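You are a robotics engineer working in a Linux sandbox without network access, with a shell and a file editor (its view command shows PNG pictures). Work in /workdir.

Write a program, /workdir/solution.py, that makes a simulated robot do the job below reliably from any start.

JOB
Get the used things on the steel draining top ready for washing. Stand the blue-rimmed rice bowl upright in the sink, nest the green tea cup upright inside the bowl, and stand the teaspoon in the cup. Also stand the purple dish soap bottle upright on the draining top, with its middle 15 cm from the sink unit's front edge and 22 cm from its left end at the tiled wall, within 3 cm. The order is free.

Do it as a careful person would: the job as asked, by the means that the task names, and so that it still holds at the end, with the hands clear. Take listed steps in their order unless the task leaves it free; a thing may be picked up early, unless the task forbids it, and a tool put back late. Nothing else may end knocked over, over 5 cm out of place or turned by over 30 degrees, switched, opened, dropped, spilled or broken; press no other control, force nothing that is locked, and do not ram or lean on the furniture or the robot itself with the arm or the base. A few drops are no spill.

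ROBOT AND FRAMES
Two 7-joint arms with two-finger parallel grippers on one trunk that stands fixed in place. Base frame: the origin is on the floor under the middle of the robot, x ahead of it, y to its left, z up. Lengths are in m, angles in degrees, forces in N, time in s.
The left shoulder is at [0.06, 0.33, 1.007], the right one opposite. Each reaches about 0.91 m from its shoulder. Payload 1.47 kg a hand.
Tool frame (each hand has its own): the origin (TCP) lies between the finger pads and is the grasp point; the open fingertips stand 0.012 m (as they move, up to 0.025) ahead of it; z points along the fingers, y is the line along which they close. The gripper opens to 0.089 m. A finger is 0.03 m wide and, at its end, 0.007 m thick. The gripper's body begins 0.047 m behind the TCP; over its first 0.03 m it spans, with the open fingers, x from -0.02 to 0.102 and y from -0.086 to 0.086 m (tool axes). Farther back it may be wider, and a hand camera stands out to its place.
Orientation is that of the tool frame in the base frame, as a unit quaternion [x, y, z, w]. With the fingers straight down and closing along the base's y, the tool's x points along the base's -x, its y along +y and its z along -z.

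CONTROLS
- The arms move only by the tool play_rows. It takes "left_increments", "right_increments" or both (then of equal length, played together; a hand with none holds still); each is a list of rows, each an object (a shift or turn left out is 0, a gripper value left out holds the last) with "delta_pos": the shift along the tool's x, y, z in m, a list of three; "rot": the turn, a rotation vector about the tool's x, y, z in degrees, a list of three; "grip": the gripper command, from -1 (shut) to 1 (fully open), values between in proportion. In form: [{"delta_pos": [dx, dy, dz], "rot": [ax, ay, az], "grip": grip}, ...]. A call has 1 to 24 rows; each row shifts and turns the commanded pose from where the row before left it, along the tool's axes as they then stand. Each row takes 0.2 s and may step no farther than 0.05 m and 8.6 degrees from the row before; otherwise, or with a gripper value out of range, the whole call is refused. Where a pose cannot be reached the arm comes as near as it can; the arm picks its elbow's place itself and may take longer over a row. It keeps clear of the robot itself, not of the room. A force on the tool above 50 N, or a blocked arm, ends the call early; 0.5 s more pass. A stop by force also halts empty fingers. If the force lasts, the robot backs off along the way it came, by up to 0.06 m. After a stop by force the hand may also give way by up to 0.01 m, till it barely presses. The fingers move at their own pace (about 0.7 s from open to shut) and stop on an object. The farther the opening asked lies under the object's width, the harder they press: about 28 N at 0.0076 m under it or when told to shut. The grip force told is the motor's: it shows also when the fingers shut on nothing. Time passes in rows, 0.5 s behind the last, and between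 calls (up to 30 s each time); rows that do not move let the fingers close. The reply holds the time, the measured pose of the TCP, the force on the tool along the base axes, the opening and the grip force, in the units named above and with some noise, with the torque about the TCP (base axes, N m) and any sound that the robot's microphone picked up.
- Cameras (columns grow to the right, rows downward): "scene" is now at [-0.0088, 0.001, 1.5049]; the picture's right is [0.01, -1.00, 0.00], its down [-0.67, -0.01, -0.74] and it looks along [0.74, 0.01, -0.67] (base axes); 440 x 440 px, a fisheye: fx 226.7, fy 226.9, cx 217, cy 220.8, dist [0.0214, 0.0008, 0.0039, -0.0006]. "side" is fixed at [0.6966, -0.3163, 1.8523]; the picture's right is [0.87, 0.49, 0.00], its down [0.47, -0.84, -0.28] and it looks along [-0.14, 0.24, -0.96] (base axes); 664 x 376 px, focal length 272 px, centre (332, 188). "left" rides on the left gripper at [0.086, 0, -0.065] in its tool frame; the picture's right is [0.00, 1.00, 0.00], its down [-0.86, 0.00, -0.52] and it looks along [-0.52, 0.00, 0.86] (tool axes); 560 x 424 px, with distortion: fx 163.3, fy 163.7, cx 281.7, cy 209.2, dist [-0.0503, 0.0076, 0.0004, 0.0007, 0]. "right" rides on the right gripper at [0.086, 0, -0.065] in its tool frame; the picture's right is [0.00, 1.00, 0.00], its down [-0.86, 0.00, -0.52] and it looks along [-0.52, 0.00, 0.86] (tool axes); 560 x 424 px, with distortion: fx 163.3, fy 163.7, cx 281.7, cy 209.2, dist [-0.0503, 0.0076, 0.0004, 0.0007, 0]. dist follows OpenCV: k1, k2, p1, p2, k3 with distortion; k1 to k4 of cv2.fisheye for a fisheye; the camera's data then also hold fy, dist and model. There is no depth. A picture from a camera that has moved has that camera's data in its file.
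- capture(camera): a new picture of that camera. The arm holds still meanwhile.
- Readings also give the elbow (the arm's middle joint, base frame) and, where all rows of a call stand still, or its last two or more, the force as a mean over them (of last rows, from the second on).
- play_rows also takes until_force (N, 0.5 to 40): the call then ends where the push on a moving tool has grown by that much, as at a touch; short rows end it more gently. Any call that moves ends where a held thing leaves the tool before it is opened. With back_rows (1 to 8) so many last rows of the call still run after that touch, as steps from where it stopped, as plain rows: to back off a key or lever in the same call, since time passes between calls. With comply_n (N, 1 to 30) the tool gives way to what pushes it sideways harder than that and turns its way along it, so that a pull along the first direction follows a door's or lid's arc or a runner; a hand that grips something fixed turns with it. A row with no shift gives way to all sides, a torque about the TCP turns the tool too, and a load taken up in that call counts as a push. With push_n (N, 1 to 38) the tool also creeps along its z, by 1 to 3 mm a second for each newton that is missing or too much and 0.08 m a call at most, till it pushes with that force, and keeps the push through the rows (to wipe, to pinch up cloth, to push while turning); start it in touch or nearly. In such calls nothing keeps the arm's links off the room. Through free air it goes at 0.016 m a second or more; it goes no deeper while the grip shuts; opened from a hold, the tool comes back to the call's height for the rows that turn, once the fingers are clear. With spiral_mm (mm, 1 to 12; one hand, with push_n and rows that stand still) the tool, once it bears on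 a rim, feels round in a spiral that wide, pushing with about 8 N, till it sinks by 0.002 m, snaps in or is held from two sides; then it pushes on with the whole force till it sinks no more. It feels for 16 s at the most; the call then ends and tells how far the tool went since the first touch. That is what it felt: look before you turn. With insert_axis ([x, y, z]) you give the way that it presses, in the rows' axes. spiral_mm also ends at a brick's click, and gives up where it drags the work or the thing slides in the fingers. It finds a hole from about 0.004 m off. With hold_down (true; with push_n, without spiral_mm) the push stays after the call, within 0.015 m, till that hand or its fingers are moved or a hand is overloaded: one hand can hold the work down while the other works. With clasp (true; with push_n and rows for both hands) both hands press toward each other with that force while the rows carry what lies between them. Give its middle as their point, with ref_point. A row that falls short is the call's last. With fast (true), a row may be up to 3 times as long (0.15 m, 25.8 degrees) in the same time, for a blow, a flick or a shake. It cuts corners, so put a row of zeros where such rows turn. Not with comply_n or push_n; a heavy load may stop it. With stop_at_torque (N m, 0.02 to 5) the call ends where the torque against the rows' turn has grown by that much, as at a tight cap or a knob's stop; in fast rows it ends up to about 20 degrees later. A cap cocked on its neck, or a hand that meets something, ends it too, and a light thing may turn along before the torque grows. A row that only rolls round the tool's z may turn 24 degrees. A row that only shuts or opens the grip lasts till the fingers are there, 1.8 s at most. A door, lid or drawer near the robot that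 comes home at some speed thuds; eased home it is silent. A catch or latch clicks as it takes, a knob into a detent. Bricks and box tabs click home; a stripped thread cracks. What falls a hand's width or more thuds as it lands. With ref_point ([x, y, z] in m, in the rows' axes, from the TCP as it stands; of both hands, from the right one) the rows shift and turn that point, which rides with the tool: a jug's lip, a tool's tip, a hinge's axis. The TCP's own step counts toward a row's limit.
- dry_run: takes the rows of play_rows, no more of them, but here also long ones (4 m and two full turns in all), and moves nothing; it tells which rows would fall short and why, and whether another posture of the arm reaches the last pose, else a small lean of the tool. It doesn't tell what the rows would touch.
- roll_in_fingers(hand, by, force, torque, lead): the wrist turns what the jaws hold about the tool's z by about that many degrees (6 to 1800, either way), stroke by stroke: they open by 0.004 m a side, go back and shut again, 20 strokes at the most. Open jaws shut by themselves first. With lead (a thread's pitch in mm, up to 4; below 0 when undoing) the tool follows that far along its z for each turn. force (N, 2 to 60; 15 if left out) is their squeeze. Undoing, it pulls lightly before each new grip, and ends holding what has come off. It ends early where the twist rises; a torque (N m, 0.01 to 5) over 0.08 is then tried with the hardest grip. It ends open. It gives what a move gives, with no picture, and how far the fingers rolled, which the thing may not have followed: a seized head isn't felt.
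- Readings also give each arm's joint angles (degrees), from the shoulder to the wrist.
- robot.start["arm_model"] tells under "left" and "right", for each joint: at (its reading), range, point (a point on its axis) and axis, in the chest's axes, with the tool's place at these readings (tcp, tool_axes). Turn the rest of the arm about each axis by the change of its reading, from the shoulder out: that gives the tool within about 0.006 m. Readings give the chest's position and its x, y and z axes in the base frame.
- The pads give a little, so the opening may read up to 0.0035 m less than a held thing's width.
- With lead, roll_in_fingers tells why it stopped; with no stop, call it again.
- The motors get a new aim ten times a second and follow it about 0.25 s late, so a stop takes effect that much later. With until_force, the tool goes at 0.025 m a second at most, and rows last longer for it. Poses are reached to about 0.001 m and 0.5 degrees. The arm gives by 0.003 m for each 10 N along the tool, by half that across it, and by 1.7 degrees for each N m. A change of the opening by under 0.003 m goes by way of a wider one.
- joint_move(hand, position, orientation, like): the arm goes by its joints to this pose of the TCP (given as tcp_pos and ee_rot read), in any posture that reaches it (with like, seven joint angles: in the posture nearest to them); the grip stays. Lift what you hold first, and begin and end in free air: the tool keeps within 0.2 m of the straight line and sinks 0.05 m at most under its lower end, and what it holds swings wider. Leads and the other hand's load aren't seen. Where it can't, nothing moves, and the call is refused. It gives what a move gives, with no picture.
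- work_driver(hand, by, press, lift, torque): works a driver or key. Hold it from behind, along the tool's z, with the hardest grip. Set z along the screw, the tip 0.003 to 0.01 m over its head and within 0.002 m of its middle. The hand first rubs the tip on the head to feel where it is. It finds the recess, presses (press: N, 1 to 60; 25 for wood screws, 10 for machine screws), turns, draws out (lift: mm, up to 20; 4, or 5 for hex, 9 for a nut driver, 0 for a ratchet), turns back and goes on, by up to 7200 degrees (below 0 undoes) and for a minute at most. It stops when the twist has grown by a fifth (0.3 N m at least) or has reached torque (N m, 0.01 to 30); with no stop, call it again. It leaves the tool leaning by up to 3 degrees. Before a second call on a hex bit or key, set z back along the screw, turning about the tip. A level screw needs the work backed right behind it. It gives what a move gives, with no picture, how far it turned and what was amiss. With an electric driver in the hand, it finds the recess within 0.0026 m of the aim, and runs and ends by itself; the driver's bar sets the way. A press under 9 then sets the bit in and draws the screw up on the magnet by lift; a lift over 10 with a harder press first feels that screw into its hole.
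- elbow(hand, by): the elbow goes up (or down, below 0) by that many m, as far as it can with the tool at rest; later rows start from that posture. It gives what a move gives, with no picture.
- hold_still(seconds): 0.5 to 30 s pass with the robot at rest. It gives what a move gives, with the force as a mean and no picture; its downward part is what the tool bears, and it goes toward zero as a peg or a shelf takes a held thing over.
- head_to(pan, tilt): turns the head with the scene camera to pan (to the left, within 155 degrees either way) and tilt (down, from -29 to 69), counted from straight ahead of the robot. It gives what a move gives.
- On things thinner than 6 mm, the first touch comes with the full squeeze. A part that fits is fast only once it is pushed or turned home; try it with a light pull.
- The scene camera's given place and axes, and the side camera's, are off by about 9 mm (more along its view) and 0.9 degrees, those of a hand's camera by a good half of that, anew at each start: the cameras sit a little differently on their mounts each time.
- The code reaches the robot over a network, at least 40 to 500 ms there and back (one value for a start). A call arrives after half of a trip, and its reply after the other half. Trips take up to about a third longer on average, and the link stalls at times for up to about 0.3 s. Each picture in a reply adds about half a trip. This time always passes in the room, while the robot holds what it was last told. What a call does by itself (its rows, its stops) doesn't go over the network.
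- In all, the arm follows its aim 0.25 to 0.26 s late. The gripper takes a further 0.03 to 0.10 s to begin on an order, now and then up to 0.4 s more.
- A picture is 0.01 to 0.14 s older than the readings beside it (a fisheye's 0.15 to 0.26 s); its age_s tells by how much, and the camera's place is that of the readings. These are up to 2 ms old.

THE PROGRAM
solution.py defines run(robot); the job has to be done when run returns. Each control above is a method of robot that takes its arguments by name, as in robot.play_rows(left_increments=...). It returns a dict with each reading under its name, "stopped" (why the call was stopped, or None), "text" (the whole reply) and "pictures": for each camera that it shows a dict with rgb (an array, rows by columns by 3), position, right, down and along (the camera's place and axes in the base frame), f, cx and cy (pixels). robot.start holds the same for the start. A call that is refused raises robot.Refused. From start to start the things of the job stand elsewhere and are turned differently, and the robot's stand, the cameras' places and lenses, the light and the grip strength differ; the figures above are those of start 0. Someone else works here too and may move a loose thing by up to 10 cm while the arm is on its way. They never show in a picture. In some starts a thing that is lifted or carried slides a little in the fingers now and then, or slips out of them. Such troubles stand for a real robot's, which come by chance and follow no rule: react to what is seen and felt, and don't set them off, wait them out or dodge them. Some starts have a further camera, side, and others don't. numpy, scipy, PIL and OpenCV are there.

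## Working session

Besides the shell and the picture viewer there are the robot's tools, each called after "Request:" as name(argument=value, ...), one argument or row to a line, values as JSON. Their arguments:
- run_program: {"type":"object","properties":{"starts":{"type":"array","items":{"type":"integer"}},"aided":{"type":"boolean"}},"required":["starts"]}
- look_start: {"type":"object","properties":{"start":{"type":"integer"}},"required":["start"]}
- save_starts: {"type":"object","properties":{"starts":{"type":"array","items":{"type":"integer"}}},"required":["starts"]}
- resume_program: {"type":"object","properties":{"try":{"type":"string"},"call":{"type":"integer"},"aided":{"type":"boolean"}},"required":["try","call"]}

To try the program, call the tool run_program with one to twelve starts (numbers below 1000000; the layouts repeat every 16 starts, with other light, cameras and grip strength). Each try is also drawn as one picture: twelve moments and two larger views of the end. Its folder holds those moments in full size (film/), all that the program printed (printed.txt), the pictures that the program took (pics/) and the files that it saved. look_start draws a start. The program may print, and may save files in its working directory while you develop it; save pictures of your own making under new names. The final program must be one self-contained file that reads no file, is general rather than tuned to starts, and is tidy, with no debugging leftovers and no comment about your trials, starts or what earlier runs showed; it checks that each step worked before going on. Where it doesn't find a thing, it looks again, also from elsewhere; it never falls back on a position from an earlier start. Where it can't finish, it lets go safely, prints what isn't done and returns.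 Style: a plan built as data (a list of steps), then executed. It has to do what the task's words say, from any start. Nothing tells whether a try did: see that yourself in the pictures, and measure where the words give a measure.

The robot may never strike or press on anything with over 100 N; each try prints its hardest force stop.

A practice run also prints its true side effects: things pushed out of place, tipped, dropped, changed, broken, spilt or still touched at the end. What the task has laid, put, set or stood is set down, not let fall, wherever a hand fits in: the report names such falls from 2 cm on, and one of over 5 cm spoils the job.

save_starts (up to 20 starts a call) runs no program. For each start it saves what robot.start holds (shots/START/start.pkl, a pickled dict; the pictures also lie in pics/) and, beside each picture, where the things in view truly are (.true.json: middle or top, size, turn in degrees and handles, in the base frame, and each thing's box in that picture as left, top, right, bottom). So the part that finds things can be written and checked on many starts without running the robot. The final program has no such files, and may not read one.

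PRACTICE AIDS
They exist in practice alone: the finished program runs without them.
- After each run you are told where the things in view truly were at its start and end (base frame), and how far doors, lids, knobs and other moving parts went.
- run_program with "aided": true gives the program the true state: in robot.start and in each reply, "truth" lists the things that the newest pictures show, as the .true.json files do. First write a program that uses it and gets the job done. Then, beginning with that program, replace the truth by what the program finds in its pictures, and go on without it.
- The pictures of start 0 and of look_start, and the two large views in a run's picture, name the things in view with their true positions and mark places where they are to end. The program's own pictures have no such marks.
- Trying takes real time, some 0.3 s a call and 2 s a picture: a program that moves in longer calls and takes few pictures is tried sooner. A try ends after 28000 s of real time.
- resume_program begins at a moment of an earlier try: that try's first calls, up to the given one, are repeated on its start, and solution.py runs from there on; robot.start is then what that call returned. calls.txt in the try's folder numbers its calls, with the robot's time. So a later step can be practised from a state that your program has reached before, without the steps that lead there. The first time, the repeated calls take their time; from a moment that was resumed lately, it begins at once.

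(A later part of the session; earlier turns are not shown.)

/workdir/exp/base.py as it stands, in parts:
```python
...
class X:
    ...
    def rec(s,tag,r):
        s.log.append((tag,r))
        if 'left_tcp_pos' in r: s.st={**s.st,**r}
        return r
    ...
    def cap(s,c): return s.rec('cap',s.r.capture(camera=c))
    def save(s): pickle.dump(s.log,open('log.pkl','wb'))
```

View /workdir/runs/003_start0/film.png

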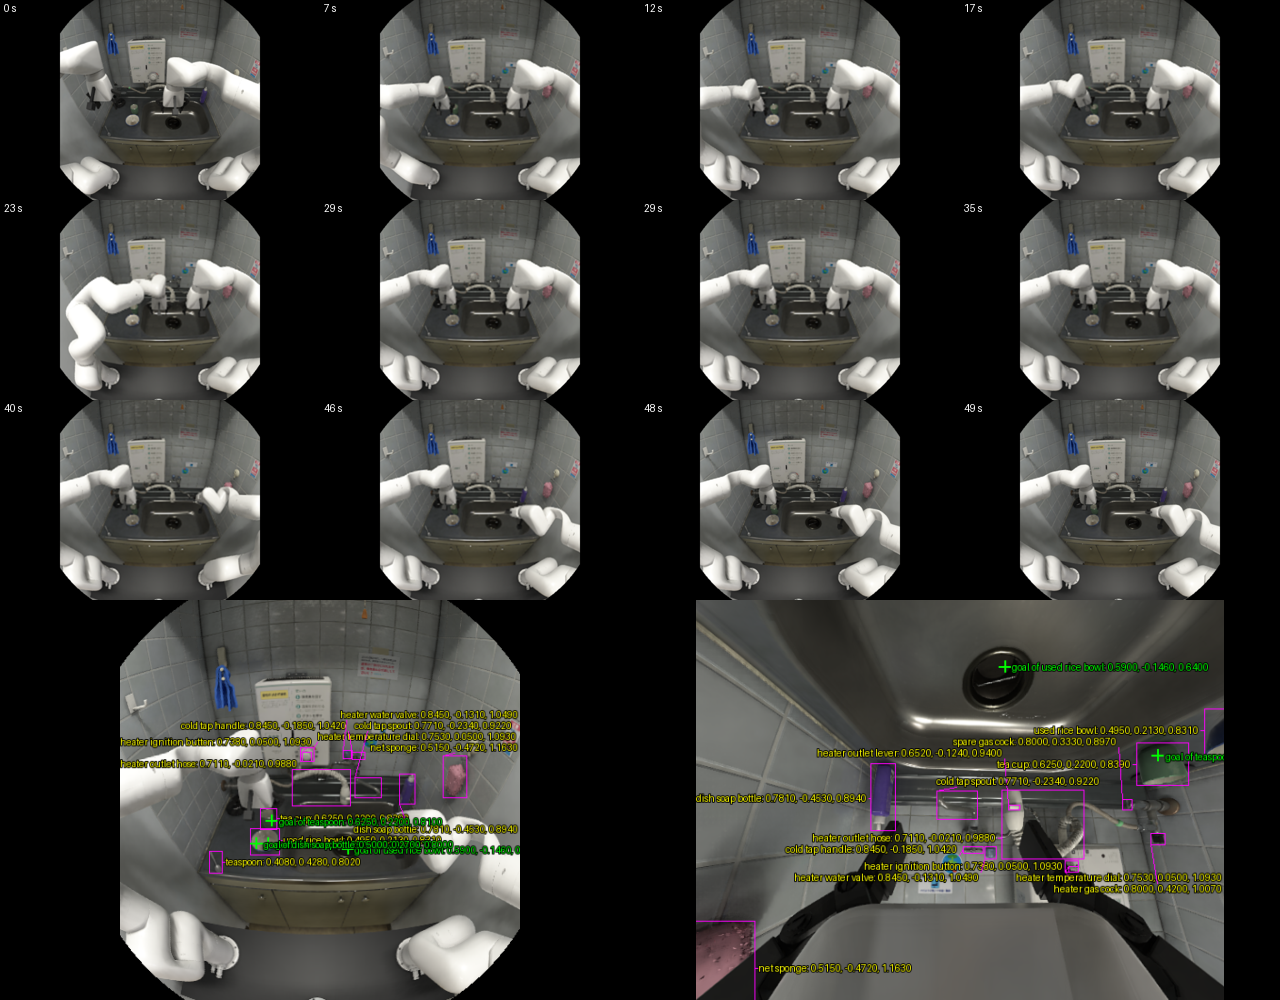

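```bash
cd /workdir; cat > kin.py <<'E'
import numpy as np
from scipy.spatial.transform import Rotation as Rot
def skew(a): return np.array([[0,-a[2],a[1]],[a[2],0,-a[0]],[-a[1],a[0],0]])
class Kin:
    def __init__(s,m,chest):
        s.at=np.radians(m['at']); s.pt=np.array(m['point'])+chest; s.ax=np.array(m['axis']); s.ax/=np.linalg.norm(s.ax,axis=1)[:,None]
        s.tcp=np.array(m['tcp'])+chest; s.R0=np.array(m['tool_axes']).T; s.lim=np.radians(m['range'])
    def fk(s,q):
        R=np.eye(3); t=np.zeros(3); P=[];A=[];F=[]
        for i in range(7):
            P.append(R@s.pt[i]+t); A.append(R@s.ax[i])
            K=skew(s.ax[i]); d=q[i]-s.at[i]; Ri=np.eye(3)+np.sin(d)*K+(1-np.cos(d))*K@K
            t=t+R@(s.pt[i]-Ri@s.pt[i]); R=R@Ri; F.append((R,t))
        return R@s.tcp+t,R@s.R0,np.array(P),np.array(A),F
    def jac(s,q):
        p,R,P,A,_=s.fk(q); return p,R,np.vstack([np.cross(A,p-P).T,A.T])
E
python3 -c "
from tools import *
from kin import *
L=pickle.load(open('runs/003_start0/log.pkl','rb'))
st=L[0][1]
K={h:Kin(st['arm_model'][h],st['chest position']) for h in ['left','right']}
for h in K:
    p,R,P,A,F=K[h].fk(np.zeros(7)); print(h,p,R,P,A,sep='\n')
    p,R,P,A,F=K[h].fk(np.radians([0,0,0,180,0,0,0])); print(h,p,R,P,A,sep='\n')
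prev=st
for tag,r in L[1:]:
    if tag!='go': continue
    for h in K:
        q0=np.radians(prev[h+'_joint angles']); q1=np.radians(r[h+'_joint angles'])
        if np.abs(q1-q0).max()<0.01: continue
        p0,R0,_=K[h].jac(q0); p1,R1,_=K[h].jac(q1)
        rv=Rot.from_matrix(R1@R0.T).as_rotvec(); q=q0.copy()
        for k in range(1,41):
            pt=p0+(p1-p0)*k/40; Rt=Rot.from_rotvec(rv*k/40).as_matrix()@R0
            for it in range(2):
                p,R,J=K[h].jac(q); q+=np.linalg.pinv(J)@np.r_[pt-p,Rot.from_matrix(Rt@R.T).as_rotvec()]
        print(h,'fkerr',((p1-r[h+'_tcp_pos'])*1000).round(1),'real',np.degrees(q1).round(1),'diff',np.degrees(q-q1).round(1),r['stopped'] is not None)
    prev=r
"; grep -n -i "leant\|allow" -r runs/003_start0/printed.txt | head
```

```text
left
[-0.0411  0.3301  1.8894]
[[-1.     -0.0001  0.    ]
 [ 0.0001 -1.      0.    ]
 [ 0.      0.      1.    ]]
[[ 0.0599  0.3301  1.0071]
 [ 0.0599  0.3301  1.0071]
 [ 0.0599  0.3301  1.3001]
 [ 0.1124  0.3301  1.3001]
 [ 0.0349  0.3301  1.6426]
 [ 0.0349  0.3301  1.6426]
 [-0.0411  0.3301  1.7396]]
[[ 0.      0.     -1.    ]
 [-0.0001  1.      0.    ]
 [ 0.     -0.     -1.    ]
 [-0.      1.      0.    ]
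 [-0.      0.     -1.    ]
 [ 0.      1.      0.    ]
 [-0.     -0.     -1.    ]]
left
[0.2659 0.3302 0.7108]
[[ 1.      0.0001 -0.    ]
 [ 0.0001 -1.      0.0001]
 [-0.     -0.0001 -1.    ]]
[[0.0599 0.3301 1.0071]
 [0.0599 0.3301 1.0071]
 [0.0599 0.3301 1.3001]
 [0.1124 0.3301 1.3001]
 [0.1899 0.3301 0.9576]
 [0.1899 0.3301 0.9576]
 [0.2659 0.3301 0.8606]]
[[ 0.      0.     -1.    ]
 [-0.0001  1.      0.    ]
 [ 0.     -0.     -1.    ]
 [-0.      1.      0.    ]
 [ 0.     -0.      1.    ]
 [-0.      1.      0.    ]
 [ 0.     -0.0001  1.    ]]
right
[-0.0413 -0.3299  1.8894]
[[-1.      0.0002 -0.0001]
 [-0.0002 -1.      0.    ]
 [-0.0001  0.      1.    ]]
[[ 0.0599 -0.3299  1.0071]
 [ 0.0599 -0.3299  1.0071]
 [ 0.0599 -0.3299  1.3001]
 [ 0.1124 -0.3299  1.3001]
 [ 0.0347 -0.33    1.6426]
 [ 0.0347 -0.33    1.6426]
 [-0.0413 -0.3299  1.7396]]
[[ 0.      0.      1.    ]
 [-0.0001  1.      0.    ]
 [-0.0001 -0.      1.    ]
 [-0.0002  1.     -0.    ]
 [-0.0001  0.0001  1.    ]
 [-0.0002  1.     -0.    ]
 [-0.0001  0.      1.    ]]
right
[ 0.266  -0.3299  0.7108]
[[ 1.      0.0001  0.0001]
 [ 0.0001 -1.      0.    ]
 [ 0.0001 -0.     -1.    ]]
[[ 0.0599 -0.3299  1.0071]
 [ 0.0599 -0.3299  1.0071]
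 [ 0.0599 -0.3299  1.3001]
 [ 0.1124 -0.3299  1.3001]
 [ 0.19   -0.3299  0.9576]
 [ 0.19   -0.3299  0.9576]
 [ 0.266  -0.3299  0.8606]]
[[ 0.      0.      1.    ]
 [-0.0001  1.      0.    ]
 [-0.0001 -0.      1.    ]
 [-0.0002  1.     -0.    ]
 [ 0.0001  0.0001 -1.    ]
 [-0.0001  1.      0.    ]
 [ 0.0001  0.     -1.    ]]
right fkerr [-0.6 -0.3 -0.4] real [  33.6  -26.7   -6.2  121.4   -2.8   85.4 -151.9] diff [ 0.1 -0.  -0.1 -0.  -0.   0.   0. ] True
left fkerr [-0.2 -0.5  0.3] real [  12.3  -17.3   -6.5  120.6   -2.    76.6 -173.5] diff [-1.3  0.   1.1  0.   0.3 -0.  -0.3] False
left fkerr [-0.1  0.4  0.7] real [  14.5   -3.1   -4.4  123.4   -0.3   59.7 -169.7] diff [-0.1  0.   0.1  0.   0.  -0.  -0. ] False
left fkerr [ 0.1 -0.   0.5] real [   9.    -2.3   -8.7  127.6   -0.2   54.8 -149.5] diff [ 0.2 -0.  -0.2 -0.  -0.   0.   0. ] False
left fkerr [ 0.4 -0.4  0.1] real [  73.2   -8.7  -66.7  126.4  -10.    57.2 -175. ] diff [-61.3   5.3  59.4   0.2   9.   -0.7  -7. ] True
left fkerr [ 0.1 -0.7  0.5] real [  66.    -5.4  -54.2  123.2   -5.2   60.  -105.1] diff [ 2.3 -0.3 -2.2 -0.  -0.4  0.   0.3] False
left fkerr [0.1 0.7 0.1] real [  69.7  -10.6  -55.4  124.5  -17.3   53.9 -125.9] diff [-2.2  0.5  2.   0.   0.8 -0.2 -0.6] True
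left fkerr [-0.1  0.3 -0.3] real [  74.    -5.2  -44.6  125.2  -30.8   35.5 -129.5] diff [ 2.2 -0.2 -2.1 -0.  -0.4  0.1  0.3] False
left fkerr [ 0.1 -0.1  0.6] real [  71.6   20.2  -40.2   98.9   13.9   66.2 -152.5] diff [-1.7 -0.5  2.1  0.  -0.9 -0.2  0.6] False
left fkerr [0.3 0.1 0.2] real [  64.5   35.3  -33.   103.6   24.7   48.3 -160.3] diff [ 0.4  0.2 -0.5 -0.   0.4  0.1 -0.3] False
left fkerr [ 0.2 -0.1 -0. ] real [  70.3   18.1  -39.5   93.    12.1   73.2 -151.8] diff [ 0.4  0.1 -0.5 -0.   0.2  0.  -0.1] False
left fkerr [ 0.   0.4 -0.2] real [  70.7  -13.3  -46.8  115.6   -9.9   74.  -152.7] diff [-2.8  0.6  2.4  0.   0.9 -0.1 -0.7] True
left fkerr [0.1 0.5 0.4] real [  70.6  -13.4  -46.4  115.9  -10.5   73.6 -152.4] diff [ 0.1 -0.  -0.1 -0.  -0.   0.   0. ] True
right fkerr [0.2 0.5 0.3] real [  26.1  -26.1   -1.8  123.6   -1.9   80.5 -155.5] diff [ 6.8 -0.2 -5.2 -0.  -2.4  0.2  2.4] True
right fkerr [-0.2  0.4  0.1] real [  -3.6  -10.9    3.4  138.6  -56.1   16.3 -110.3] diff [-0.6 -0.   0.6  0.   0.2 -0.1 -0.1] False
right fkerr [-0.   0.1  0.4] real [  -9.6    2.2    9.2  131.5 -117.2   23.9  -47.9] diff [ 1.2 -0.  -1.2 -0.  -0.  -0.   0. ] False
right fkerr [0.3 0.1 0.5] real [  11.8  -37.9   -4.6  163.4  -45.7   12.2 -130.9] diff [ 4.6 -0.  -4.8 -0.9 -6.6  2.1  4.8] True
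right fkerr [-0.2 -0.1 -0.4] real [  16.1  -38.    -6.2  162.7  -44.4   12.6 -134. ] diff [-0.1 -0.   0.1  0.   0.1 -0.  -0.1] True
right fkerr [-0.2  0.1 -0.6] real [  12.8  -38.    -2.6  163.3  -37.5   11.7 -139.5] diff [ 3.7  0.1 -4.2 -0.8 -6.6  1.5  4.8] True
21:right joints allow a turn about the tool's z of: [360.0, -30.0]
22:the right forearm leant on something, up to 39 N
```

```bash
cd /workdir; cat > exp/e2.py <<'E'
def run(robot):
    x=X(robot); st=robot.start
    K={h:Kin(st['arm_model'][h],np.array(st['chest position'])) for h in ['left','right']}
    rng=np.random.default_rng(1)
    def clear(h,q,slack=0.):
        p,R,P,A,F=K[h].fk(q); out=-A[3] if h=='right' else A[3]
        S=[(P[3]+out*0.06,0.075),(P[3]-out*0.02,0.075),((P[3]+P[4])/2,0.10),(P[4],0.10),(P[6]-0.097*R[:,2],0.07),(P[6],0.06),(p-0.06*R[:,2],0.095),(p-0.065*R[:,2]+0.086*R[:,0],0.04),(p,0.06)]
        for c,r in S:
            r=r-slack
            if abs(c[1])+r>0.49 or c[2]-r<0.9 or c[0]+r>0.66 or (c[0]+r>0.45 and c[1]-r<-0.42): return False
            if np.hypot(c[0]+0.06,c[1])-r<0.08: return False
            if h=='right' and c[1]+r>0.16: return False
        return True
    try:
        h='left'; q=np.radians([-40,-40,25,112,17,103,150]); p,R,_=K[h].jac(q)
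        print(p)
        h='right'
        q=np.radians(st[h+'_joint angles'])
        x.cap('scene');x.cap('side');x.cap('left')
        for k in range(40):
            for it in range(20000):
                q1=np.radians(rng.uniform([-60,-60,-90,20,-170,-60,-170],[150,70,90,150,170,150,170]))
                if not clear(h,q1): continue
                if np.abs(q1-q).max()>2.2: continue
                if all(clear(h,q+(q1-q)*u,0.02 if k==0 else 0.0) for u in np.linspace(0.05,1,14)): break
            else: print('none'); break
            p,R,_=K[h].jac(q1)
            try:
                t0=x.st['t']
                r=x.rec('jm',robot.joint_move(hand=h,position=p.tolist(),orientation=Rot.from_matrix(R).as_quat().tolist(),like=np.degrees(q1).tolist()))
            except robot.Refused as e:
                print('refused',np.degrees(q1-q).round(),e); continue
            qn=np.radians(r[h+'_joint angles'])
            print(k,'dq',np.degrees(q1-q).round(),'err',np.degrees(qn-q1).round(1),'dt',round(r['t']-t0,1),r['stopped'],[l for l in r['text'].split('\n') if 'leant' in l])
            if k==0: print(r['text'])
            q=qn
            x.cap('scene');x.cap('side');x.cap('left')
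    finally: x.save()
E
cat exp/base.py kin.py exp/e2.py > solution.py
```

```text
(no output)
```

Request:
run_program(
  starts=[0],
)

```text
start 0: the program ran to its end; ended at 131 s after 154 calls; force stops 0; side effects: none; picture: runs/004_start0/film.png
truly, at the start (base frame, m): used rice bowl middle [0.495, 0.213, 0.831], turned -95.0 degrees; sink bowl top [0.59, -0.146, 0.64], turned -90.0 degrees; tea cup middle [0.625, 0.22, 0.839], turned -101.0 degrees; teaspoon middle [0.408, 0.428, 0.802], turned -140.0 degrees; dish soap bottle middle [0.781, -0.453, 0.894], turned -5.0 degrees; draining top top [0.55, 0.32, 0.8], turned -90.0 degrees; heater outlet lever middle [0.652, -0.124, 0.94], turned to 0.0 degrees (shut 0.0, open 70.0); heater outlet hose middle [0.711, -0.021, 0.988], turned to 0.0 degrees (shut 0.0, open 40.0); heater ignition button middle [0.738, 0.05, 1.093], slid to -0.0 (shut 0.0, open 0.005); heater temperature dial middle [0.753, 0.05, 1.093], turned to 100.0 degrees (shut 0.0, open 200.0); net sponge middle [0.515, -0.472, 1.163], turned -85.0 degrees; heater capacity slider middle [0.782, 0.083, 1.018], slid to 0.032 (shut 0.0, open 0.032)
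truly, at the end (base frame, m): used rice bowl middle [0.495, 0.213, 0.831], turned -95.0 degrees; sink bowl top [0.59, -0.146, 0.64], turned -90.0 degrees; tea cup middle [0.625, 0.22, 0.839], turned -101.0 degrees; teaspoon middle [0.408, 0.428, 0.802], turned -140.0 degrees; dish soap bottle middle [0.781, -0.453, 0.894], turned -5.0 degrees; draining top top [0.55, 0.32, 0.8], turned -90.0 degrees
truly, parts that move: heater outlet lever turns from 0 (shut) to 70 (open) degrees: 0 at the start, 0 to 0 on the way, 0 at the end; heater outlet hose turns from 0 (shut) to 40 (open) degrees: 0 at the start, 0 to 0 on the way, 0 at the end; heater ignition button slides from 0 (shut) to 5 (open) mm: -0 at the start, -0 to -0 on the way, -0 at the end; heater temperature dial turns from 0 (shut) to 200 (open) degrees: 100 at the start, 100 to 100 on the way, 100 at the end; heater capacity slider slides from 0 (shut) to 32 (open) mm: 32 at the start, 32 to 32 on the way, 32 at the end; heater water valve turns from 0 (shut) to 180 (open) degrees: 180 at the start, 180 to 180 on the way, 180 at the end; cold tap spout turns from 0 (shut) to 100 (open) degrees: 0 at the start, 0 to 0 on the way, 0 at the end; cold tap handle turns from 0 (shut) to 150 (open) degrees: 0 at the start, 0 to 0 on the way, 0 at the end
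11.  18.  42. -40.  86.] err [-1.  -0.2  0.6 -0.1 -0.4 -0.1  0.8] dt 3.3 None []
16 dq [-100.  -15.   46.  -52.   -9.   68.  -19.] err [ 0.7 -0.  -0.6  0.6 -0.7 -0.1  0.8] dt 3.5 None []
17 dq [ 53.  -2. -19.  80.  15. -52.  18.] err [-0.5 -0.7 -0.2 -0.2 -1.7 -0.2  2.5] dt 3.3 None []
18 dq [ 85.  75.   9. -77. -16. 124. 121.] err [ 1.8 -1.2 -7.3 -1.5  5.7 -1.1 -1.3] dt 4.1 None []
19 dq [-20. -16.  16.  16. -21. -75. -50.] err [ 0.3 -2.1 -5.3  0.5  4.9 -2.2 -0. ] dt 2.9 None []
20 dq [-24. -41. -33.  64.  52.  21. -87.] err [-1.1 -0.5  0.8  0.2  0.5 -0.3 -0.6] dt 3.5 None []
21 dq [  11.    0.   -2.    9.  121.  -41. -101.] err [-2.  -0.7  1.4  0.2 -0.3  1.1  0.8] dt 3.8 None []
22 dq [-15.  38.  28.  -5.   5. -42.  31.] err [-0.6  0.6  0.8  0.1 -0.7 -0.5  0.5] dt 2.6 None []
23 dq [-28. -41.  11.  -5.  30.  77.  -1.] err [ 0.4 -1.1 -0.9  0.2  0.6  0.4  0.9] dt 3.0 None []
24 dq [ 52.  42. -29. -64. -22.  -3.  96.] err [-1.   0.8  2.7 -0.2 -1.9 -0.7 -0.3] dt 3.5 None []
25 dq [ -9. -47. -47.  31. -63.  88.  65.] err [-3.2 -0.8  1.1  0.3  1.1  0.6 -1.1] dt 3.3 None []
refused [ 34.  67.  45. -54. -70. -91.  76.] it found no way there; nothing moved
refused [ -4.  36.  66.  36. 100. -20. -30.] it found no way there; nothing moved
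28 dq [-33.  24.  57. -17.  99.  16.  59.] err [ 4.6  1.2 -2.9 -0.8 -2.7 -0.8 -1. ] dt 3.9 None []
29 dq [  35.   24.   15.   37.  -69. -118.   49.] err [ 0.2 -0.7 -0.8 -0.   1.1  0.7 -0.4] dt 3.8 None []
30 dq [-42. -44. -28. -23.   5.  97.  -7.] err [ 1.5  0.5 -0.5  0.3 -0.8 -0.8  0.1] dt 3.4 None []
31 dq [ 56.  25. -11. -43.   4. -87.  24.] err [-4.4  1.2  8.1 -0.8 -4.6 -0.5  0.9] dt 3.3 None []
32 dq [  21.    1.  -21.  101.  -85.  -63. -106.] err [-4.8  0.4  6.   0.2  4.3 -0.2 -4.2] dt 3.8 None []
33 dq [-32. -21.  18. -85.  64.  -3.  59.] err [-2.6 -0.3  1.3 -1.1  2.7  0.8 -1.5] dt 3.9 None []
34 dq [ -98.   -8.  -40.  -20.   64.  -17. -105.] err [  2.4   2.8   9.   -0.6 -15.6  -2.    7.7] dt 3.5 None []
35 dq [ 41.  17.   4.  32.  -4.   1. -54.] err [-13.7  -0.9  11.5   0.1   2.6   1.3  -0.7] dt 3.2 None []
36 dq [-41. -39. -17.  61. -86.  16.   9.] err [   8.2   -1.   -13.5  -18.7 -165.6   32.8  157.8] dt 7.3 None []
37 dq [  36.   27.    5.  -43.   72.   22. -118.] err [-0.2  0.   0.1 -0.   0.3 -0.  -0.4] dt 3.8 None []
38 dq [ 31.  12. -45.  73. -56. -10. -38.] err [ 0.4 -0.  -0.2  0.  -0.4  0.2  0.5] dt 3.1 None []
39 dq [ -81.  -11.   89. -101.   45.   83.   32.] err [-2.4 -0.9 -2.  -0.2  4.3 -1.1 -0.3] dt 3.8 None []
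```

```bash
cd /workdir; head -45 runs/004_start0/printed.txt | cut -c1-220; python3 -c "
from tools import *
L=pickle.load(open('runs/004_start0/log.pkl','rb'))
sc=[r['pictures']['scene']['rgb'] for t,r in L if t=='cap' and 'scene' in r['pictures']]
sd=[r['pictures']['side']['rgb'] for t,r in L if t=='cap' and 'side' in r['pictures']]
print(len(sc))
save('t',np.vstack([np.hstack([sc[i] for i in range(j,j+12,3)]) for j in (1,13)]+[np.hstack([sd[i][:,60:500] for i in range(j,j+12,3)]) for j in (1,13)]))
"
```

```text
[0.3449 0.3013 1.1764]
0 dq [  86.    6.  -76.   31.   41. -118.   10.] err [-7.7  1.4  7.   0.3 -1.4  1.   2.1] dt 3.8 None []
t: 3.8
left_tcp_pos: [0.3103, 0.2393, 1.1926]
left_ee_rot: [0.0, 1.0, 0.0, 0.0]
left_contact_force: [-0.5, 0.4, -0.1]
left_wrist_torque: [0.02, 0.05, 0.02]
left_opening: 0.089
left_grasp_force: 0.1
left_joint angles: [14.0, -34.4, 3.3, 109.8, 1.9, 104.6, -162.7]
left_elbow: [-0.0608, 0.3573, 1.2773]
right_tcp_pos: [0.5286, -0.0147, 1.0625]
right_ee_rot: [0.381, 0.733, 0.454, 0.334]
right_contact_force: [0.6, 0.2, 0.5]
right_wrist_torque: [0.01, 0.02, 0.01]
right_opening: 0.0889
right_grasp_force: 0.0
right_joint angles: [115.9, -4.2, -68.2, 140.8, 40.2, -34.5, -129.4]
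right_elbow: [0.1069, -0.3102, 1.3016]
chest position: [-0.0001, -0.0, 1.0071]
chest axes: [[1.0, 0.0, 0.0], [0.0, 1.0, 0.0001], [0.0, -0.0001, 1.0]]
head pan, tilt: [0.6, 41.9]
1 dq [  8.  -0. -18. -86. -80. -20.   7.] err [-0.7 -0.3  1.7  0.3 -0.1  0.3 -1. ] dt 3.2 None []
2 dq [-39.   1.  37. -33.  74.  41. -45.] err [-17.7  -5.2  17.2  11.1 -15.8  -4.4  16.1] dt 2.8 None []
3 dq [-96.  -1.  89.  76.  37. 100. 101.] err [ 1.8  0.4 -1.4  0.  -0.3 -0.4  0.5] dt 4.0 None []
4 dq [-10. -45. -26.  -3.   3.  -1.  79.] err [ 23.1   9.6  -2.8   2.  -18.8 -13.9  10.7] dt 3.3 None []
5 dq [  -9.   26.   10.   -7.  -28.  -89. -108.] err [ 0.4  0.1  0.1 -0.2  1.3  0.1 -1.6] dt 3.6 None []
6 dq [ 11. -28. -48. -38. -12.  -2.  64.] err [ 0.5 -0.1  0.3 -0.2  0.1  0.3 -1.1] dt 2.9 None []
7 dq [ 27.  19.  82. -27. -49. -30.  61.] err [-1.2 -0.  -0.1 -1.2  0.5  0.   1.1] dt 3.2 None []
8 dq [ 39.  20. -19.  -3. -56.  31. -61.] err [-2.6 -0.3  0.4 -0.   3.  -0.6 -1.2] dt 2.6 None []
9 dq [ -82.  -24. -125.  -11.   78.  -13.  -53.] err [  29.6   -5.6  110.2    4.3 -129.6   23.1   -4.9] dt 4.1 None []
10 dq [ 19.   9.  47.  23.  -4. -15. -94.] err [-0.4  0.8  3.8 -0.9 -7.1  0.1  5. ] dt 3.4 None []
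refused [ 3. -4. -2. 14. 51. 84. 85.] it found no way there; nothing moved
12 dq [126.  23. -90.  11.  77. -23.  35.] err [-8.  -0.2  6.2  0.5  2.1 -1.  -0.5] dt 4.1 None []
13 dq [-22.  -9.  27.   5. -59.  26. -41.] err [ 0.4  0.2  0.1 -0.2 -0.9  0.3  0.6] dt 2.7 None []
14 dq [-33.  -4.  17.  -2.  51.  34.  45.] err [ 1.8  0.8  0.1 -0.1 -2.1  1.2  0.3] dt 2.5 None []
15 dq [ 18.   9. -11.  18.  42. -40.  86.] err [-1.  -0.2  0.6 -0.1 -0.4 -0.1  0.8] dt 3.3 None []
16 dq [-100.  -15.   46.  -52.   -9.   68.  -19.] err [ 0.7 -0.  -0.6  0.6 -0.7 -0.1  0.8] dt 3.5 None []
17 dq [ 53.  -2. -19.  80.  15. -52.  18.] err [-0.5 -0.7 -0.2 -0.2 -1.7 -0.2  2.5] dt 3.3 None []
18 dq [ 85.  75.   9. -77. -16. 124. 121.] err [ 1.8 -1.2 -7.3 -1.5  5.7 -1.1 -1.3] dt 4.1 None []
19 dq [-20. -16.  16.  16. -21. -75. -50.] err [ 0.3 -2.1 -5.3  0.5  4.9 -2.2 -0. ] dt 2.9 None []
20 dq [-24. -41. -33.  64.  52.  21. -87.] err [-1.1 -0.5  0.8  0.2  0.5 -0.3 -0.6] dt 3.5 None []
21 dq [  11.    0.   -2.    9.  121.  -41. -101.] err [-2.  -0.7  1.4  0.2 -0.3  1.1  0.8] dt 3.8 None []
22 dq [-15.  38.  28.  -5.   5. -42.  31.] err [-0.6  0.6  0.8  0.1 -0.7 -0.5  0.5] dt 2.6 None []
23 dq [-28. -41.  11.  -5.  30.  77.  -1.] err [ 0.4 -1.1 -0.9  0.2  0.6  0.4  0.9] dt 3.0 None []
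38
```

View /workdir/pics/t.png

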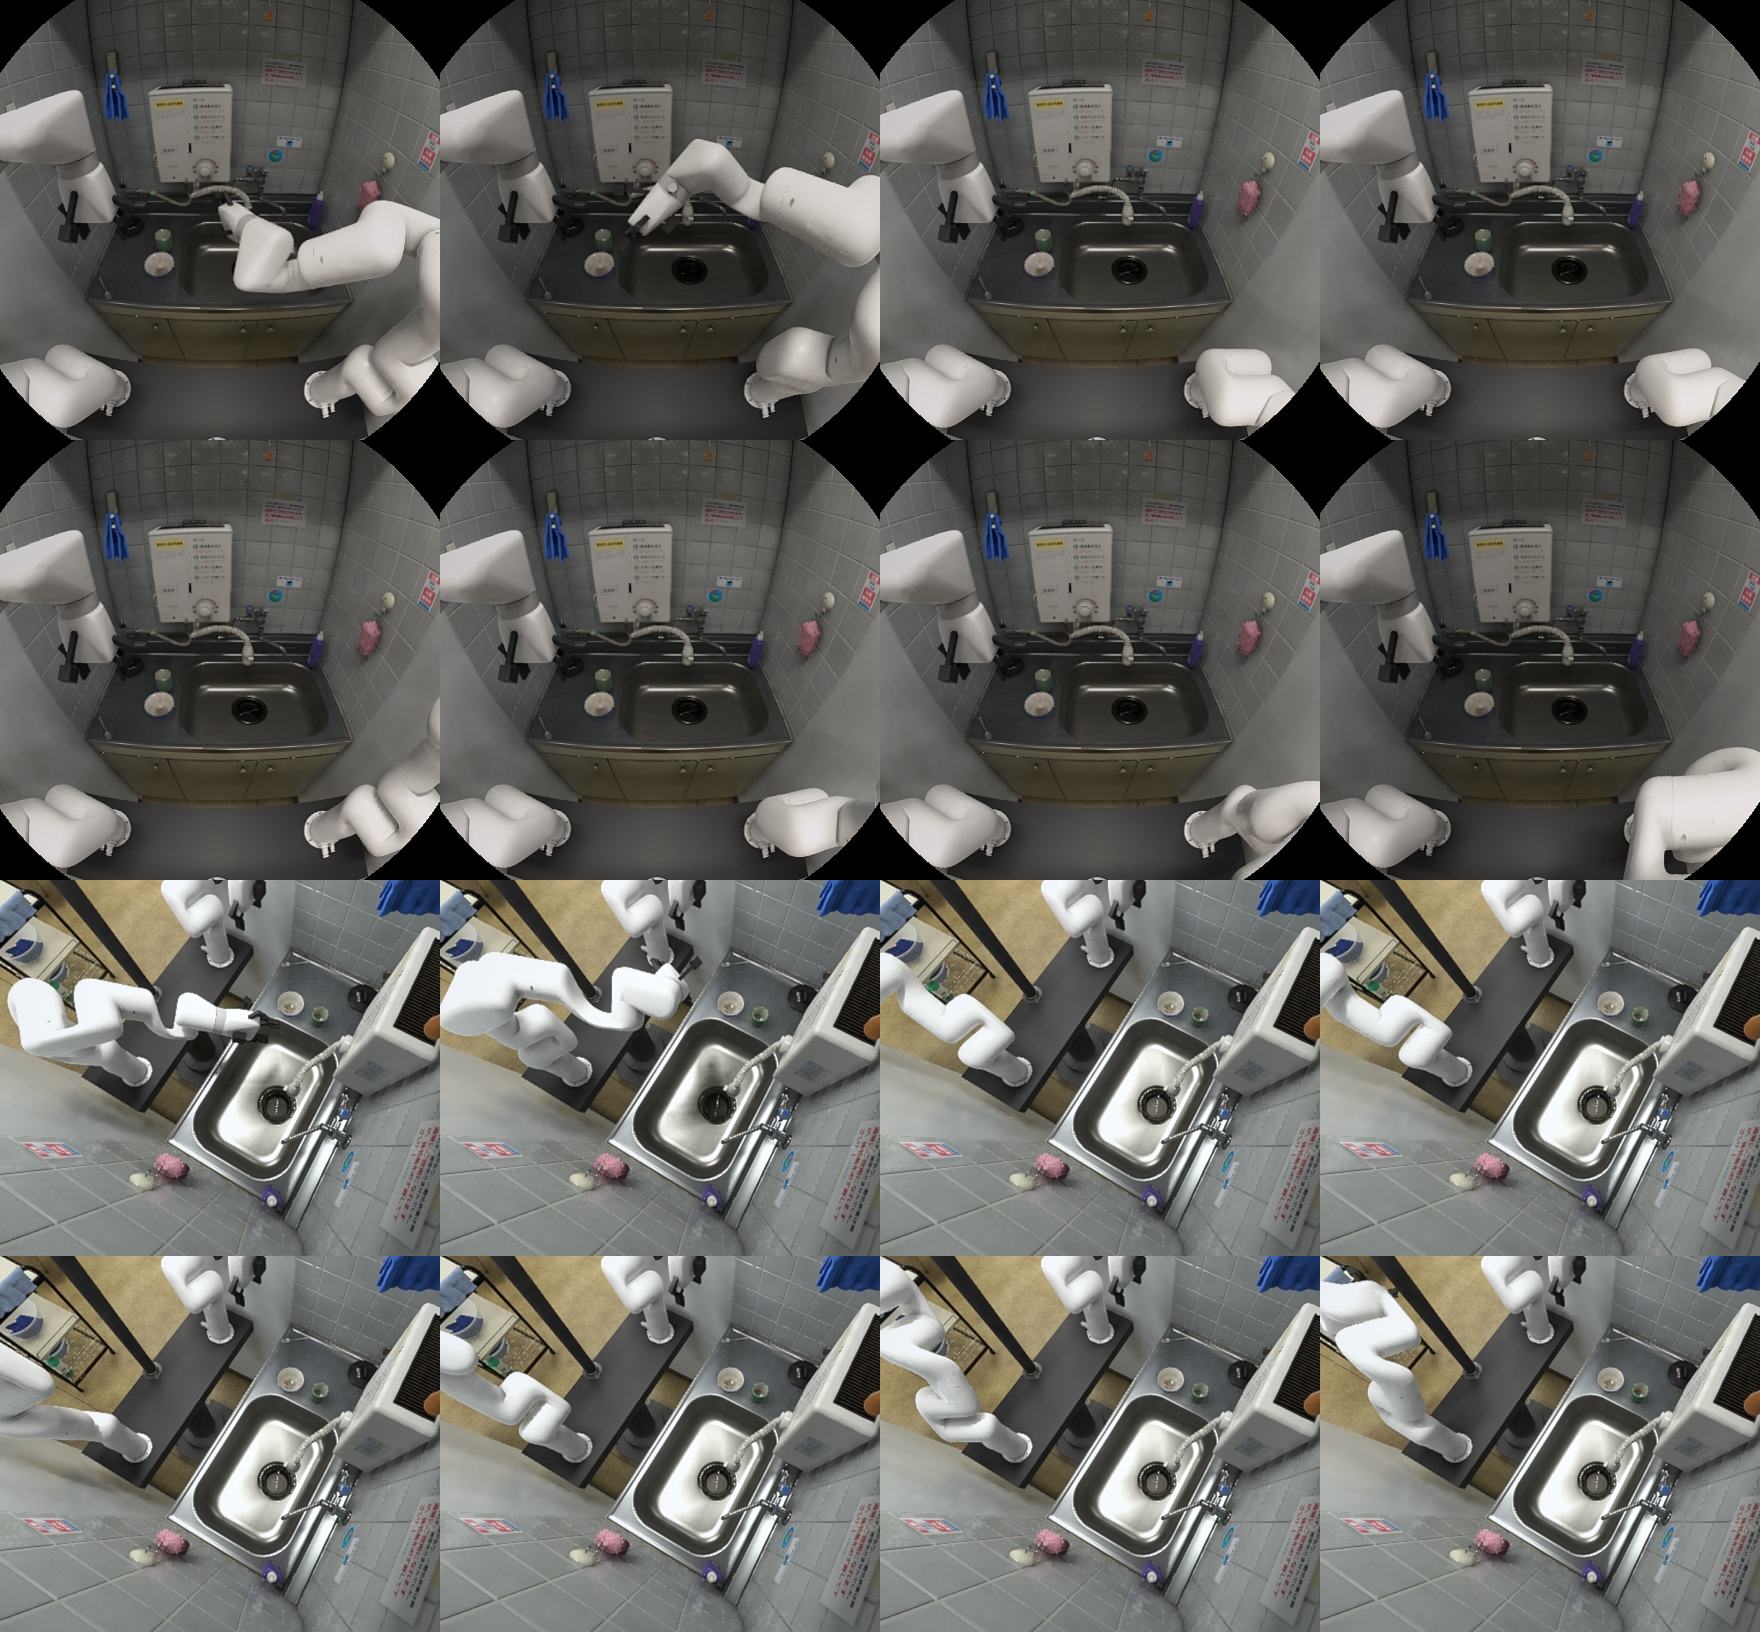

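```bash
cd /workdir; python3 - <<'E'
s=open('exp/e2.py').read()
s=s.replace("if not clear(h,q1): continue","pp,RR,PP,_,_=K[h].fk(q1)\n                if pp[0]<0.3 or pp[2]>1.2 or PP[4][2]>1.35 or PP[4][0]<0.2 or not clear(h,q1): continue")
s=s.replace("[-60,-60,-90,20,-170,-60,-170],[150,70,90,150,170,150,170]","[-20,-45,-70,70,-120,-30,-170],[120,45,70,150,120,120,170]").replace(">2.2",">1.6").replace("range(40)","range(36)")
s=s.replace("            if k==0: print(r['text'])\n","")
s=s.replace("        for k in range(36):","""        for by in [-0.02,-0.02,0.01,0.1]:
            r=x.rec('el',robot.elbow(hand='right',by=by)); print(by,r['t'],r['right_joint angles'],r['right_elbow'],r['stopped'],r['text'].split('\\n')[-2:])
            if r['right_elbow'][1]<-0.35: break
        q=np.radians(x.st[h+'_joint angles'])
        for k in range(36):""")
s=s.replace("for by in [-0.02,-0.02,0.01,0.1]","for by in [-0.003,-0.01,-0.02,0.01]")
open('exp/e3.py','w').write(s)
E
cat exp/base.py kin.py exp/e3.py > solution.py
```

```text
(no output)
```

Request:
run_program(
  starts=[0],
)

```text
start 0: the program ran to its end; ended at 112 s after 149 calls; force stops 0; side effects: none; picture: runs/005_start0/film.png
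truly, at the start (base frame, m): used rice bowl middle [0.495, 0.213, 0.831], turned -95.0 degrees; sink bowl top [0.59, -0.146, 0.64], turned -90.0 degrees; tea cup middle [0.625, 0.22, 0.839], turned -101.0 degrees; teaspoon middle [0.408, 0.428, 0.802], turned -140.0 degrees; dish soap bottle middle [0.781, -0.453, 0.894], turned -5.0 degrees; draining top top [0.55, 0.32, 0.8], turned -90.0 degrees; heater outlet lever middle [0.652, -0.124, 0.94], turned to 0.0 degrees (shut 0.0, open 70.0); heater outlet hose middle [0.711, -0.021, 0.988], turned to 0.0 degrees (shut 0.0, open 40.0); heater ignition button middle [0.738, 0.05, 1.093], slid to -0.0 (shut 0.0, open 0.005); heater temperature dial middle [0.753, 0.05, 1.093], turned to 100.0 degrees (shut 0.0, open 200.0); net sponge middle [0.515, -0.472, 1.163], turned -85.0 degrees; heater capacity slider middle [0.782, 0.083, 1.018], slid to 0.032 (shut 0.0, open 0.032)
truly, at the end (base frame, m): used rice bowl middle [0.495, 0.213, 0.831], turned -95.0 degrees; sink bowl top [0.59, -0.146, 0.64], turned -90.0 degrees; tea cup middle [0.625, 0.22, 0.839], turned -101.0 degrees; teaspoon middle [0.408, 0.428, 0.802], turned -140.0 degrees; dish soap bottle middle [0.781, -0.453, 0.894], turned -5.0 degrees; draining top top [0.55, 0.32, 0.8], turned -90.0 degrees; heater outlet lever middle [0.652, -0.124, 0.94], turned to 0.0 degrees (shut 0.0, open 70.0); net sponge middle [0.515, -0.472, 1.163], turned -85.0 degrees; heater outlet hose middle [0.711, -0.021, 0.988], turned to 0.0 degrees (shut 0.0, open 40.0); cold tap spout middle [0.771, -0.234, 0.922], turned to 0.0 degrees (shut 0.0, open 100.0); cold tap handle middle [0.845, -0.185, 1.042], turned to 0.0 degrees (shut 0.0, open 150.0); heater ignition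 button middle [0.738, 0.05, 1.093], slid to -0.0 (shut 0.0, open 0.005); heater water valve middle [0.845, -0.131, 1.049], turned to 180.0 degrees (shut 0.0, open 180.0); heater temperature dial middle [0.753, 0.05, 1.093], turned to 100.0 degrees (shut 0.0, open 200.0); heater capacity slider middle [0.782, 0.083, 1.018], slid to 0.032 (shut 0.0, open 0.032)
truly, parts that move: heater outlet lever turns from 0 (shut) to 70 (open) degrees: 0 at the start, 0 to 0 on the way, 0 at the end; heater outlet hose turns from 0 (shut) to 40 (open) degrees: 0 at the start, 0 to 0 on the way, 0 at the end; heater ignition button slides from 0 (shut) to 5 (open) mm: -0 at the start, -0 to -0 on the way, -0 at the end; heater temperature dial turns from 0 (shut) to 200 (open) degrees: 100 at the start, 100 to 100 on the way, 100 at the end; heater capacity slider slides from 0 (shut) to 32 (open) mm: 32 at the start, 32 to 32 on the way, 32 at the end; cold tap spout turns from 0 (shut) to 100 (open) degrees: 0 at the start, 0 to 0 on the way, 0 at the end; heater water valve turns from 0 (shut) to 180 (open) degrees: 180 at the start, 180 to 180 on the way, 180 at the end; cold tap handle turns from 0 (shut) to 150 (open) degrees: 0 at the start, 0 to 0 on the way, 0 at the end
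.4 None []
11 dq [-68.   6.  73. -19. -45.   8.   3.] err [ 4.9 -0.1 -4.8  0.1  0.1 -0.2  0.1] dt 2.9 None []
12 dq [-32.  -7.   7.  27.  90.   2.  70.] err [ 2.6 -0.1 -2.6 -0.  -0.  -0.3  0.2] dt 3.4 None []
13 dq [ 24.  -1. -13.  12.  14.  54. -85.] err [-0.4 -0.2  0.6  0.2  0.2  0.  -0.1] dt 3.2 None []
14 dq [ 74.   6. -57. -36. -84. -45.  91.] err [-4.6  0.3  4.5 -0.   0.6 -0.1 -0.5] dt 3.3 None []
15 dq [-58.   0.  57.   3. -68. -14. -61.] err [ 5.   0.  -4.9 -0.  -0.1  0.1  0.1] dt 2.9 None []
16 dq [ 51.  -7. -68.  -1.  26.  35.  42.] err [-5.   1.2  4.5  0.1  1.3 -0.3 -0.9] dt 2.9 None []
17 dq [-43.  28.  39. -38.  38.  41. -30.] err [-1.3 -0.1  2.   0.  -0.6 -0.3  0.3] dt 2.4 None []
18 dq [ 13. -15.   5.  29.  37. -78.  42.] err [-0.7  0.   0.7 -0.1 -0.   0.3  0.1] dt 3.1 None []
19 dq [ 52. -15. -24.  26.  60. -53. -85.] err [-4.5  0.4  4.2 -0.   1.   0.6 -0.7] dt 3.3 None []
20 dq [-89.  -6.  62.   6. -47.  16. -80.] err [ 2.1  0.4 -1.7 -0.2  0.8 -0.7 -1.4] dt 3.4 None []
21 dq [-20.  24.   6. -15.   3.  84. -45.] err [ 0.9 -0.2 -0.9 -0.1  0.  -0.   0. ] dt 3.2 None []
22 dq [ 86.  -4. -78. -22. -42.  27.  87.] err [-2.5 -0.3  2.9  0.  -0.4 -0.3  0.4] dt 3.2 None []
23 dq [-88.  22.  85.   7.  47. -29. -18.] err [ 0.5 -0.4 -0.7 -0.   0.3  0.3  0.1] dt 3.3 None []
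24 dq [ -0. -24. -14.   2. -16.  47.   6.] err [-2.1 -0.2  2.1  0.1  0.1 -0.1  0.3] dt 2.5 None []
25 dq [ 35. -22. -33.  18. -27. -43.  39.] err [-0.8  0.1  0.6 -0.1  0.4  0.3 -0.4] dt 2.4 None []
26 dq [-25.  -5.  38.  -2.  10. -31. -18.] err [-0.4 -0.   0.3 -0.2 -0.1  0.4  0.3] dt 2.2 None []
27 dq [ 25.  47. -21. -38. -15.  75.  15.] err [ 0.1 -0.  -0.1 -0.1  0.1  0.1  0.1] dt 3.0 None []
28 dq [ 89. -30. -78.  29. -17. -64.  21.] err [-5.1  1.4  4.5 -0.3  1.7  0.7 -1.4] dt 3.3 None []
29 dq [-68.  14.  65.  -8. -41.   8. -78.] err [ 1.4  0.  -1.4  0.   0.2  0.  -0.3] dt 3.0 None []
30 dq [ 70.  -9. -70.  -3.  67.  25.  54.] err [-26.6   0.8  26.   -0.1   0.6   0.5  -0.2] dt 2.9 None []
31 dq [-14.  -7.  -5.  38.  57. -28.  68.] err [-0.3  0.2  0.2 -0.  -0.   0.4 -0.1] dt 2.9 None []
32 dq [-63.   7.  73. -17. -27.   6. -55.] err [ 13.5   0.1 -13.3  -0.1  -0.3  -0.2   0.3] dt 2.9 None []
33 dq [-15.  -8.  30. -21. -45.   4. -29.] err [-0.1  0.3  0.2 -0.2 -0.2  0.2  0.1] dt 2.5 None []
34 dq [ 27.  -6. -50.  36. -38. -69. -17.] err [-0.2  0.   0.3 -0.   0.7 -0.1 -0.4] dt 3.0 None []
35 dq [-35.  -4.  54.  -5. -50.  62.  -0.] err [ 0.8  0.  -0.8  0.1 -0.2 -0.1  0.1] dt 2.8 None []
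```

```bash
cd /workdir; head -16 runs/005_start0/printed.txt | cut -c1-260; cat > carve.py <<'E'
from tools import *
from kin import *
views={'scene':[],'side':[],'left':[]}
for run in ['004','005']:
    L=pickle.load(open(f'runs/{run}_start0/log.pkl','rb')); st=L[0][1]; q=st['right_joint angles']
    for t,r in L[1:]:
        if t=='cap':
            for c,p in r['pictures'].items(): views[c].append((np.radians(q),p))
        else: q=r['right_joint angles']
K=Kin(st['arm_model']['right'],np.array(st['chest position']))
M={}
for c in views:
    ims=np.array([cv2.GaussianBlur(p['rgb'],(0,0),0.6) for q,p in views[c]]).astype(np.float32)
    g=ims.mean(-1)
    bg=np.percentile(g,25,axis=0)
    # exposure
    gain=np.median((g+3)/(bg+3),axis=(1,2)); g=g/gain[:,None,None]
    bg=np.percentile(g,20,axis=0)
    m=(g>bg*1.25+12)|(g>185)|((g<bg*0.55)&(g<55)&(bg>45))
    unk=(bg>150)|(bg<3)
    M[c]=(m,unk)
    save('m_'+c,np.hstack([np.where(unk,100,m[i]*255).astype(np.uint8) for i in (42,50,58)]))
pickle.dump((views,M),open('/tmp/carve.pkl','wb'))
a=[cv2.imread(f'pics/m_{c}.png') for c in views]
cv2.imwrite('pics/t.png',np.vstack([cv2.resize(i,(1200,int(i.shape[0]*1200/i.shape[1]))) for i in a]))
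E
python3 carve.py
```

```text
[0.3449 0.3013 1.1764]
-0.003 1.6 [37.8, -11.8, 0.8, 109.3, 0.2, 82.5, -141.4] [0.0529, -0.3342, 1.3053] None ['chest axes: [[1.0, 0.0, 0.0], [0.0, 1.0, 0.0], [0.0, 0.0, 1.0]]', 'head pan, tilt: [0.6, 41.9]']
-0.01 3.3 [87.5, -16.5, -41.6, 109.0, -10.9, 83.7, -131.6] [0.0927, -0.3757, 1.2989] None ['chest axes: [[1.0, 0.0, 0.0], [0.0, 1.0, 0.0], [0.0, 0.0, 1.0]]', 'head pan, tilt: [0.6, 41.9]']
0 dq [-77.  25.  46.  -3.  30.   8.  36.] err [ 0.3 -0.1 -0.1  0.  -0.1 -0.   0.1] dt 2.4 None []
1 dq [ 22. -28.   7.  29. -55. -79. -71.] err [ 0.6 -0.1 -0.6  0.1 -0.8 -0.   0.7] dt 3.1 None []
2 dq [ 84.   2. -64. -13. -25.  62.  21.] err [-5.4  1.7  4.   0.2  1.8 -1.9 -1.1] dt 3.1 None []
3 dq [-77.  20.  61.  19. -35.  20.  65.] err [ 0.5 -0.  -0.4 -0.   0.1  0.   0.1] dt 3.1 None []
4 dq [ 52.  -5. -62. -44.  87. -24.  34.] err [-32.3   0.4  32.3  -0.2   0.    0.2   0.1] dt 3.3 None []
5 dq [-75.   6.  61.  13.  58.  30.  18.] err [ 0.8 -0.2 -0.7 -0.1 -0.2  0.   0.2] dt 3.0 None []
6 dq [ 70. -18. -59.  33.   4. -88. -22.] err [-0.  -0.   0.   0.   0.2 -0.2 -0.2] dt 3.3 None []
7 dq [-24.  19.  20. -47. -27.  75.  18.] err [ 2.7  0.1 -2.7 -0.2  0.1  0.2 -0.1] dt 3.0 None []
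8 dq [  5.   5. -22.  -4.  41.  -1.  90.] err [-1.8  0.   2.1 -0.2 -0.5 -0.2  0.2] dt 3.3 None []
9 dq [ 32.   9. -20. -16. -39.  25.  90.] err [-1.4 -0.4  2.   0.  -0.7 -0.2  0.8] dt 3.3 None []
10 dq [ 25. -23. -20.  54.  21. -87. -84.] err [-1.9  0.   2.   0.1  0.3  0.1 -0.2] dt 3.4 None []
11 dq [-68.   6.  73. -19. -45.   8.   3.] err [ 4.9 -0.1 -4.8  0.1  0.1 -0.2  0.1] dt 2.9 None []
12 dq [-32.  -7.   7.  27.  90.   2.  70.] err [ 2.6 -0.1 -2.6 -0.  -0.  -0.3  0.2] dt 3.4 None []
```

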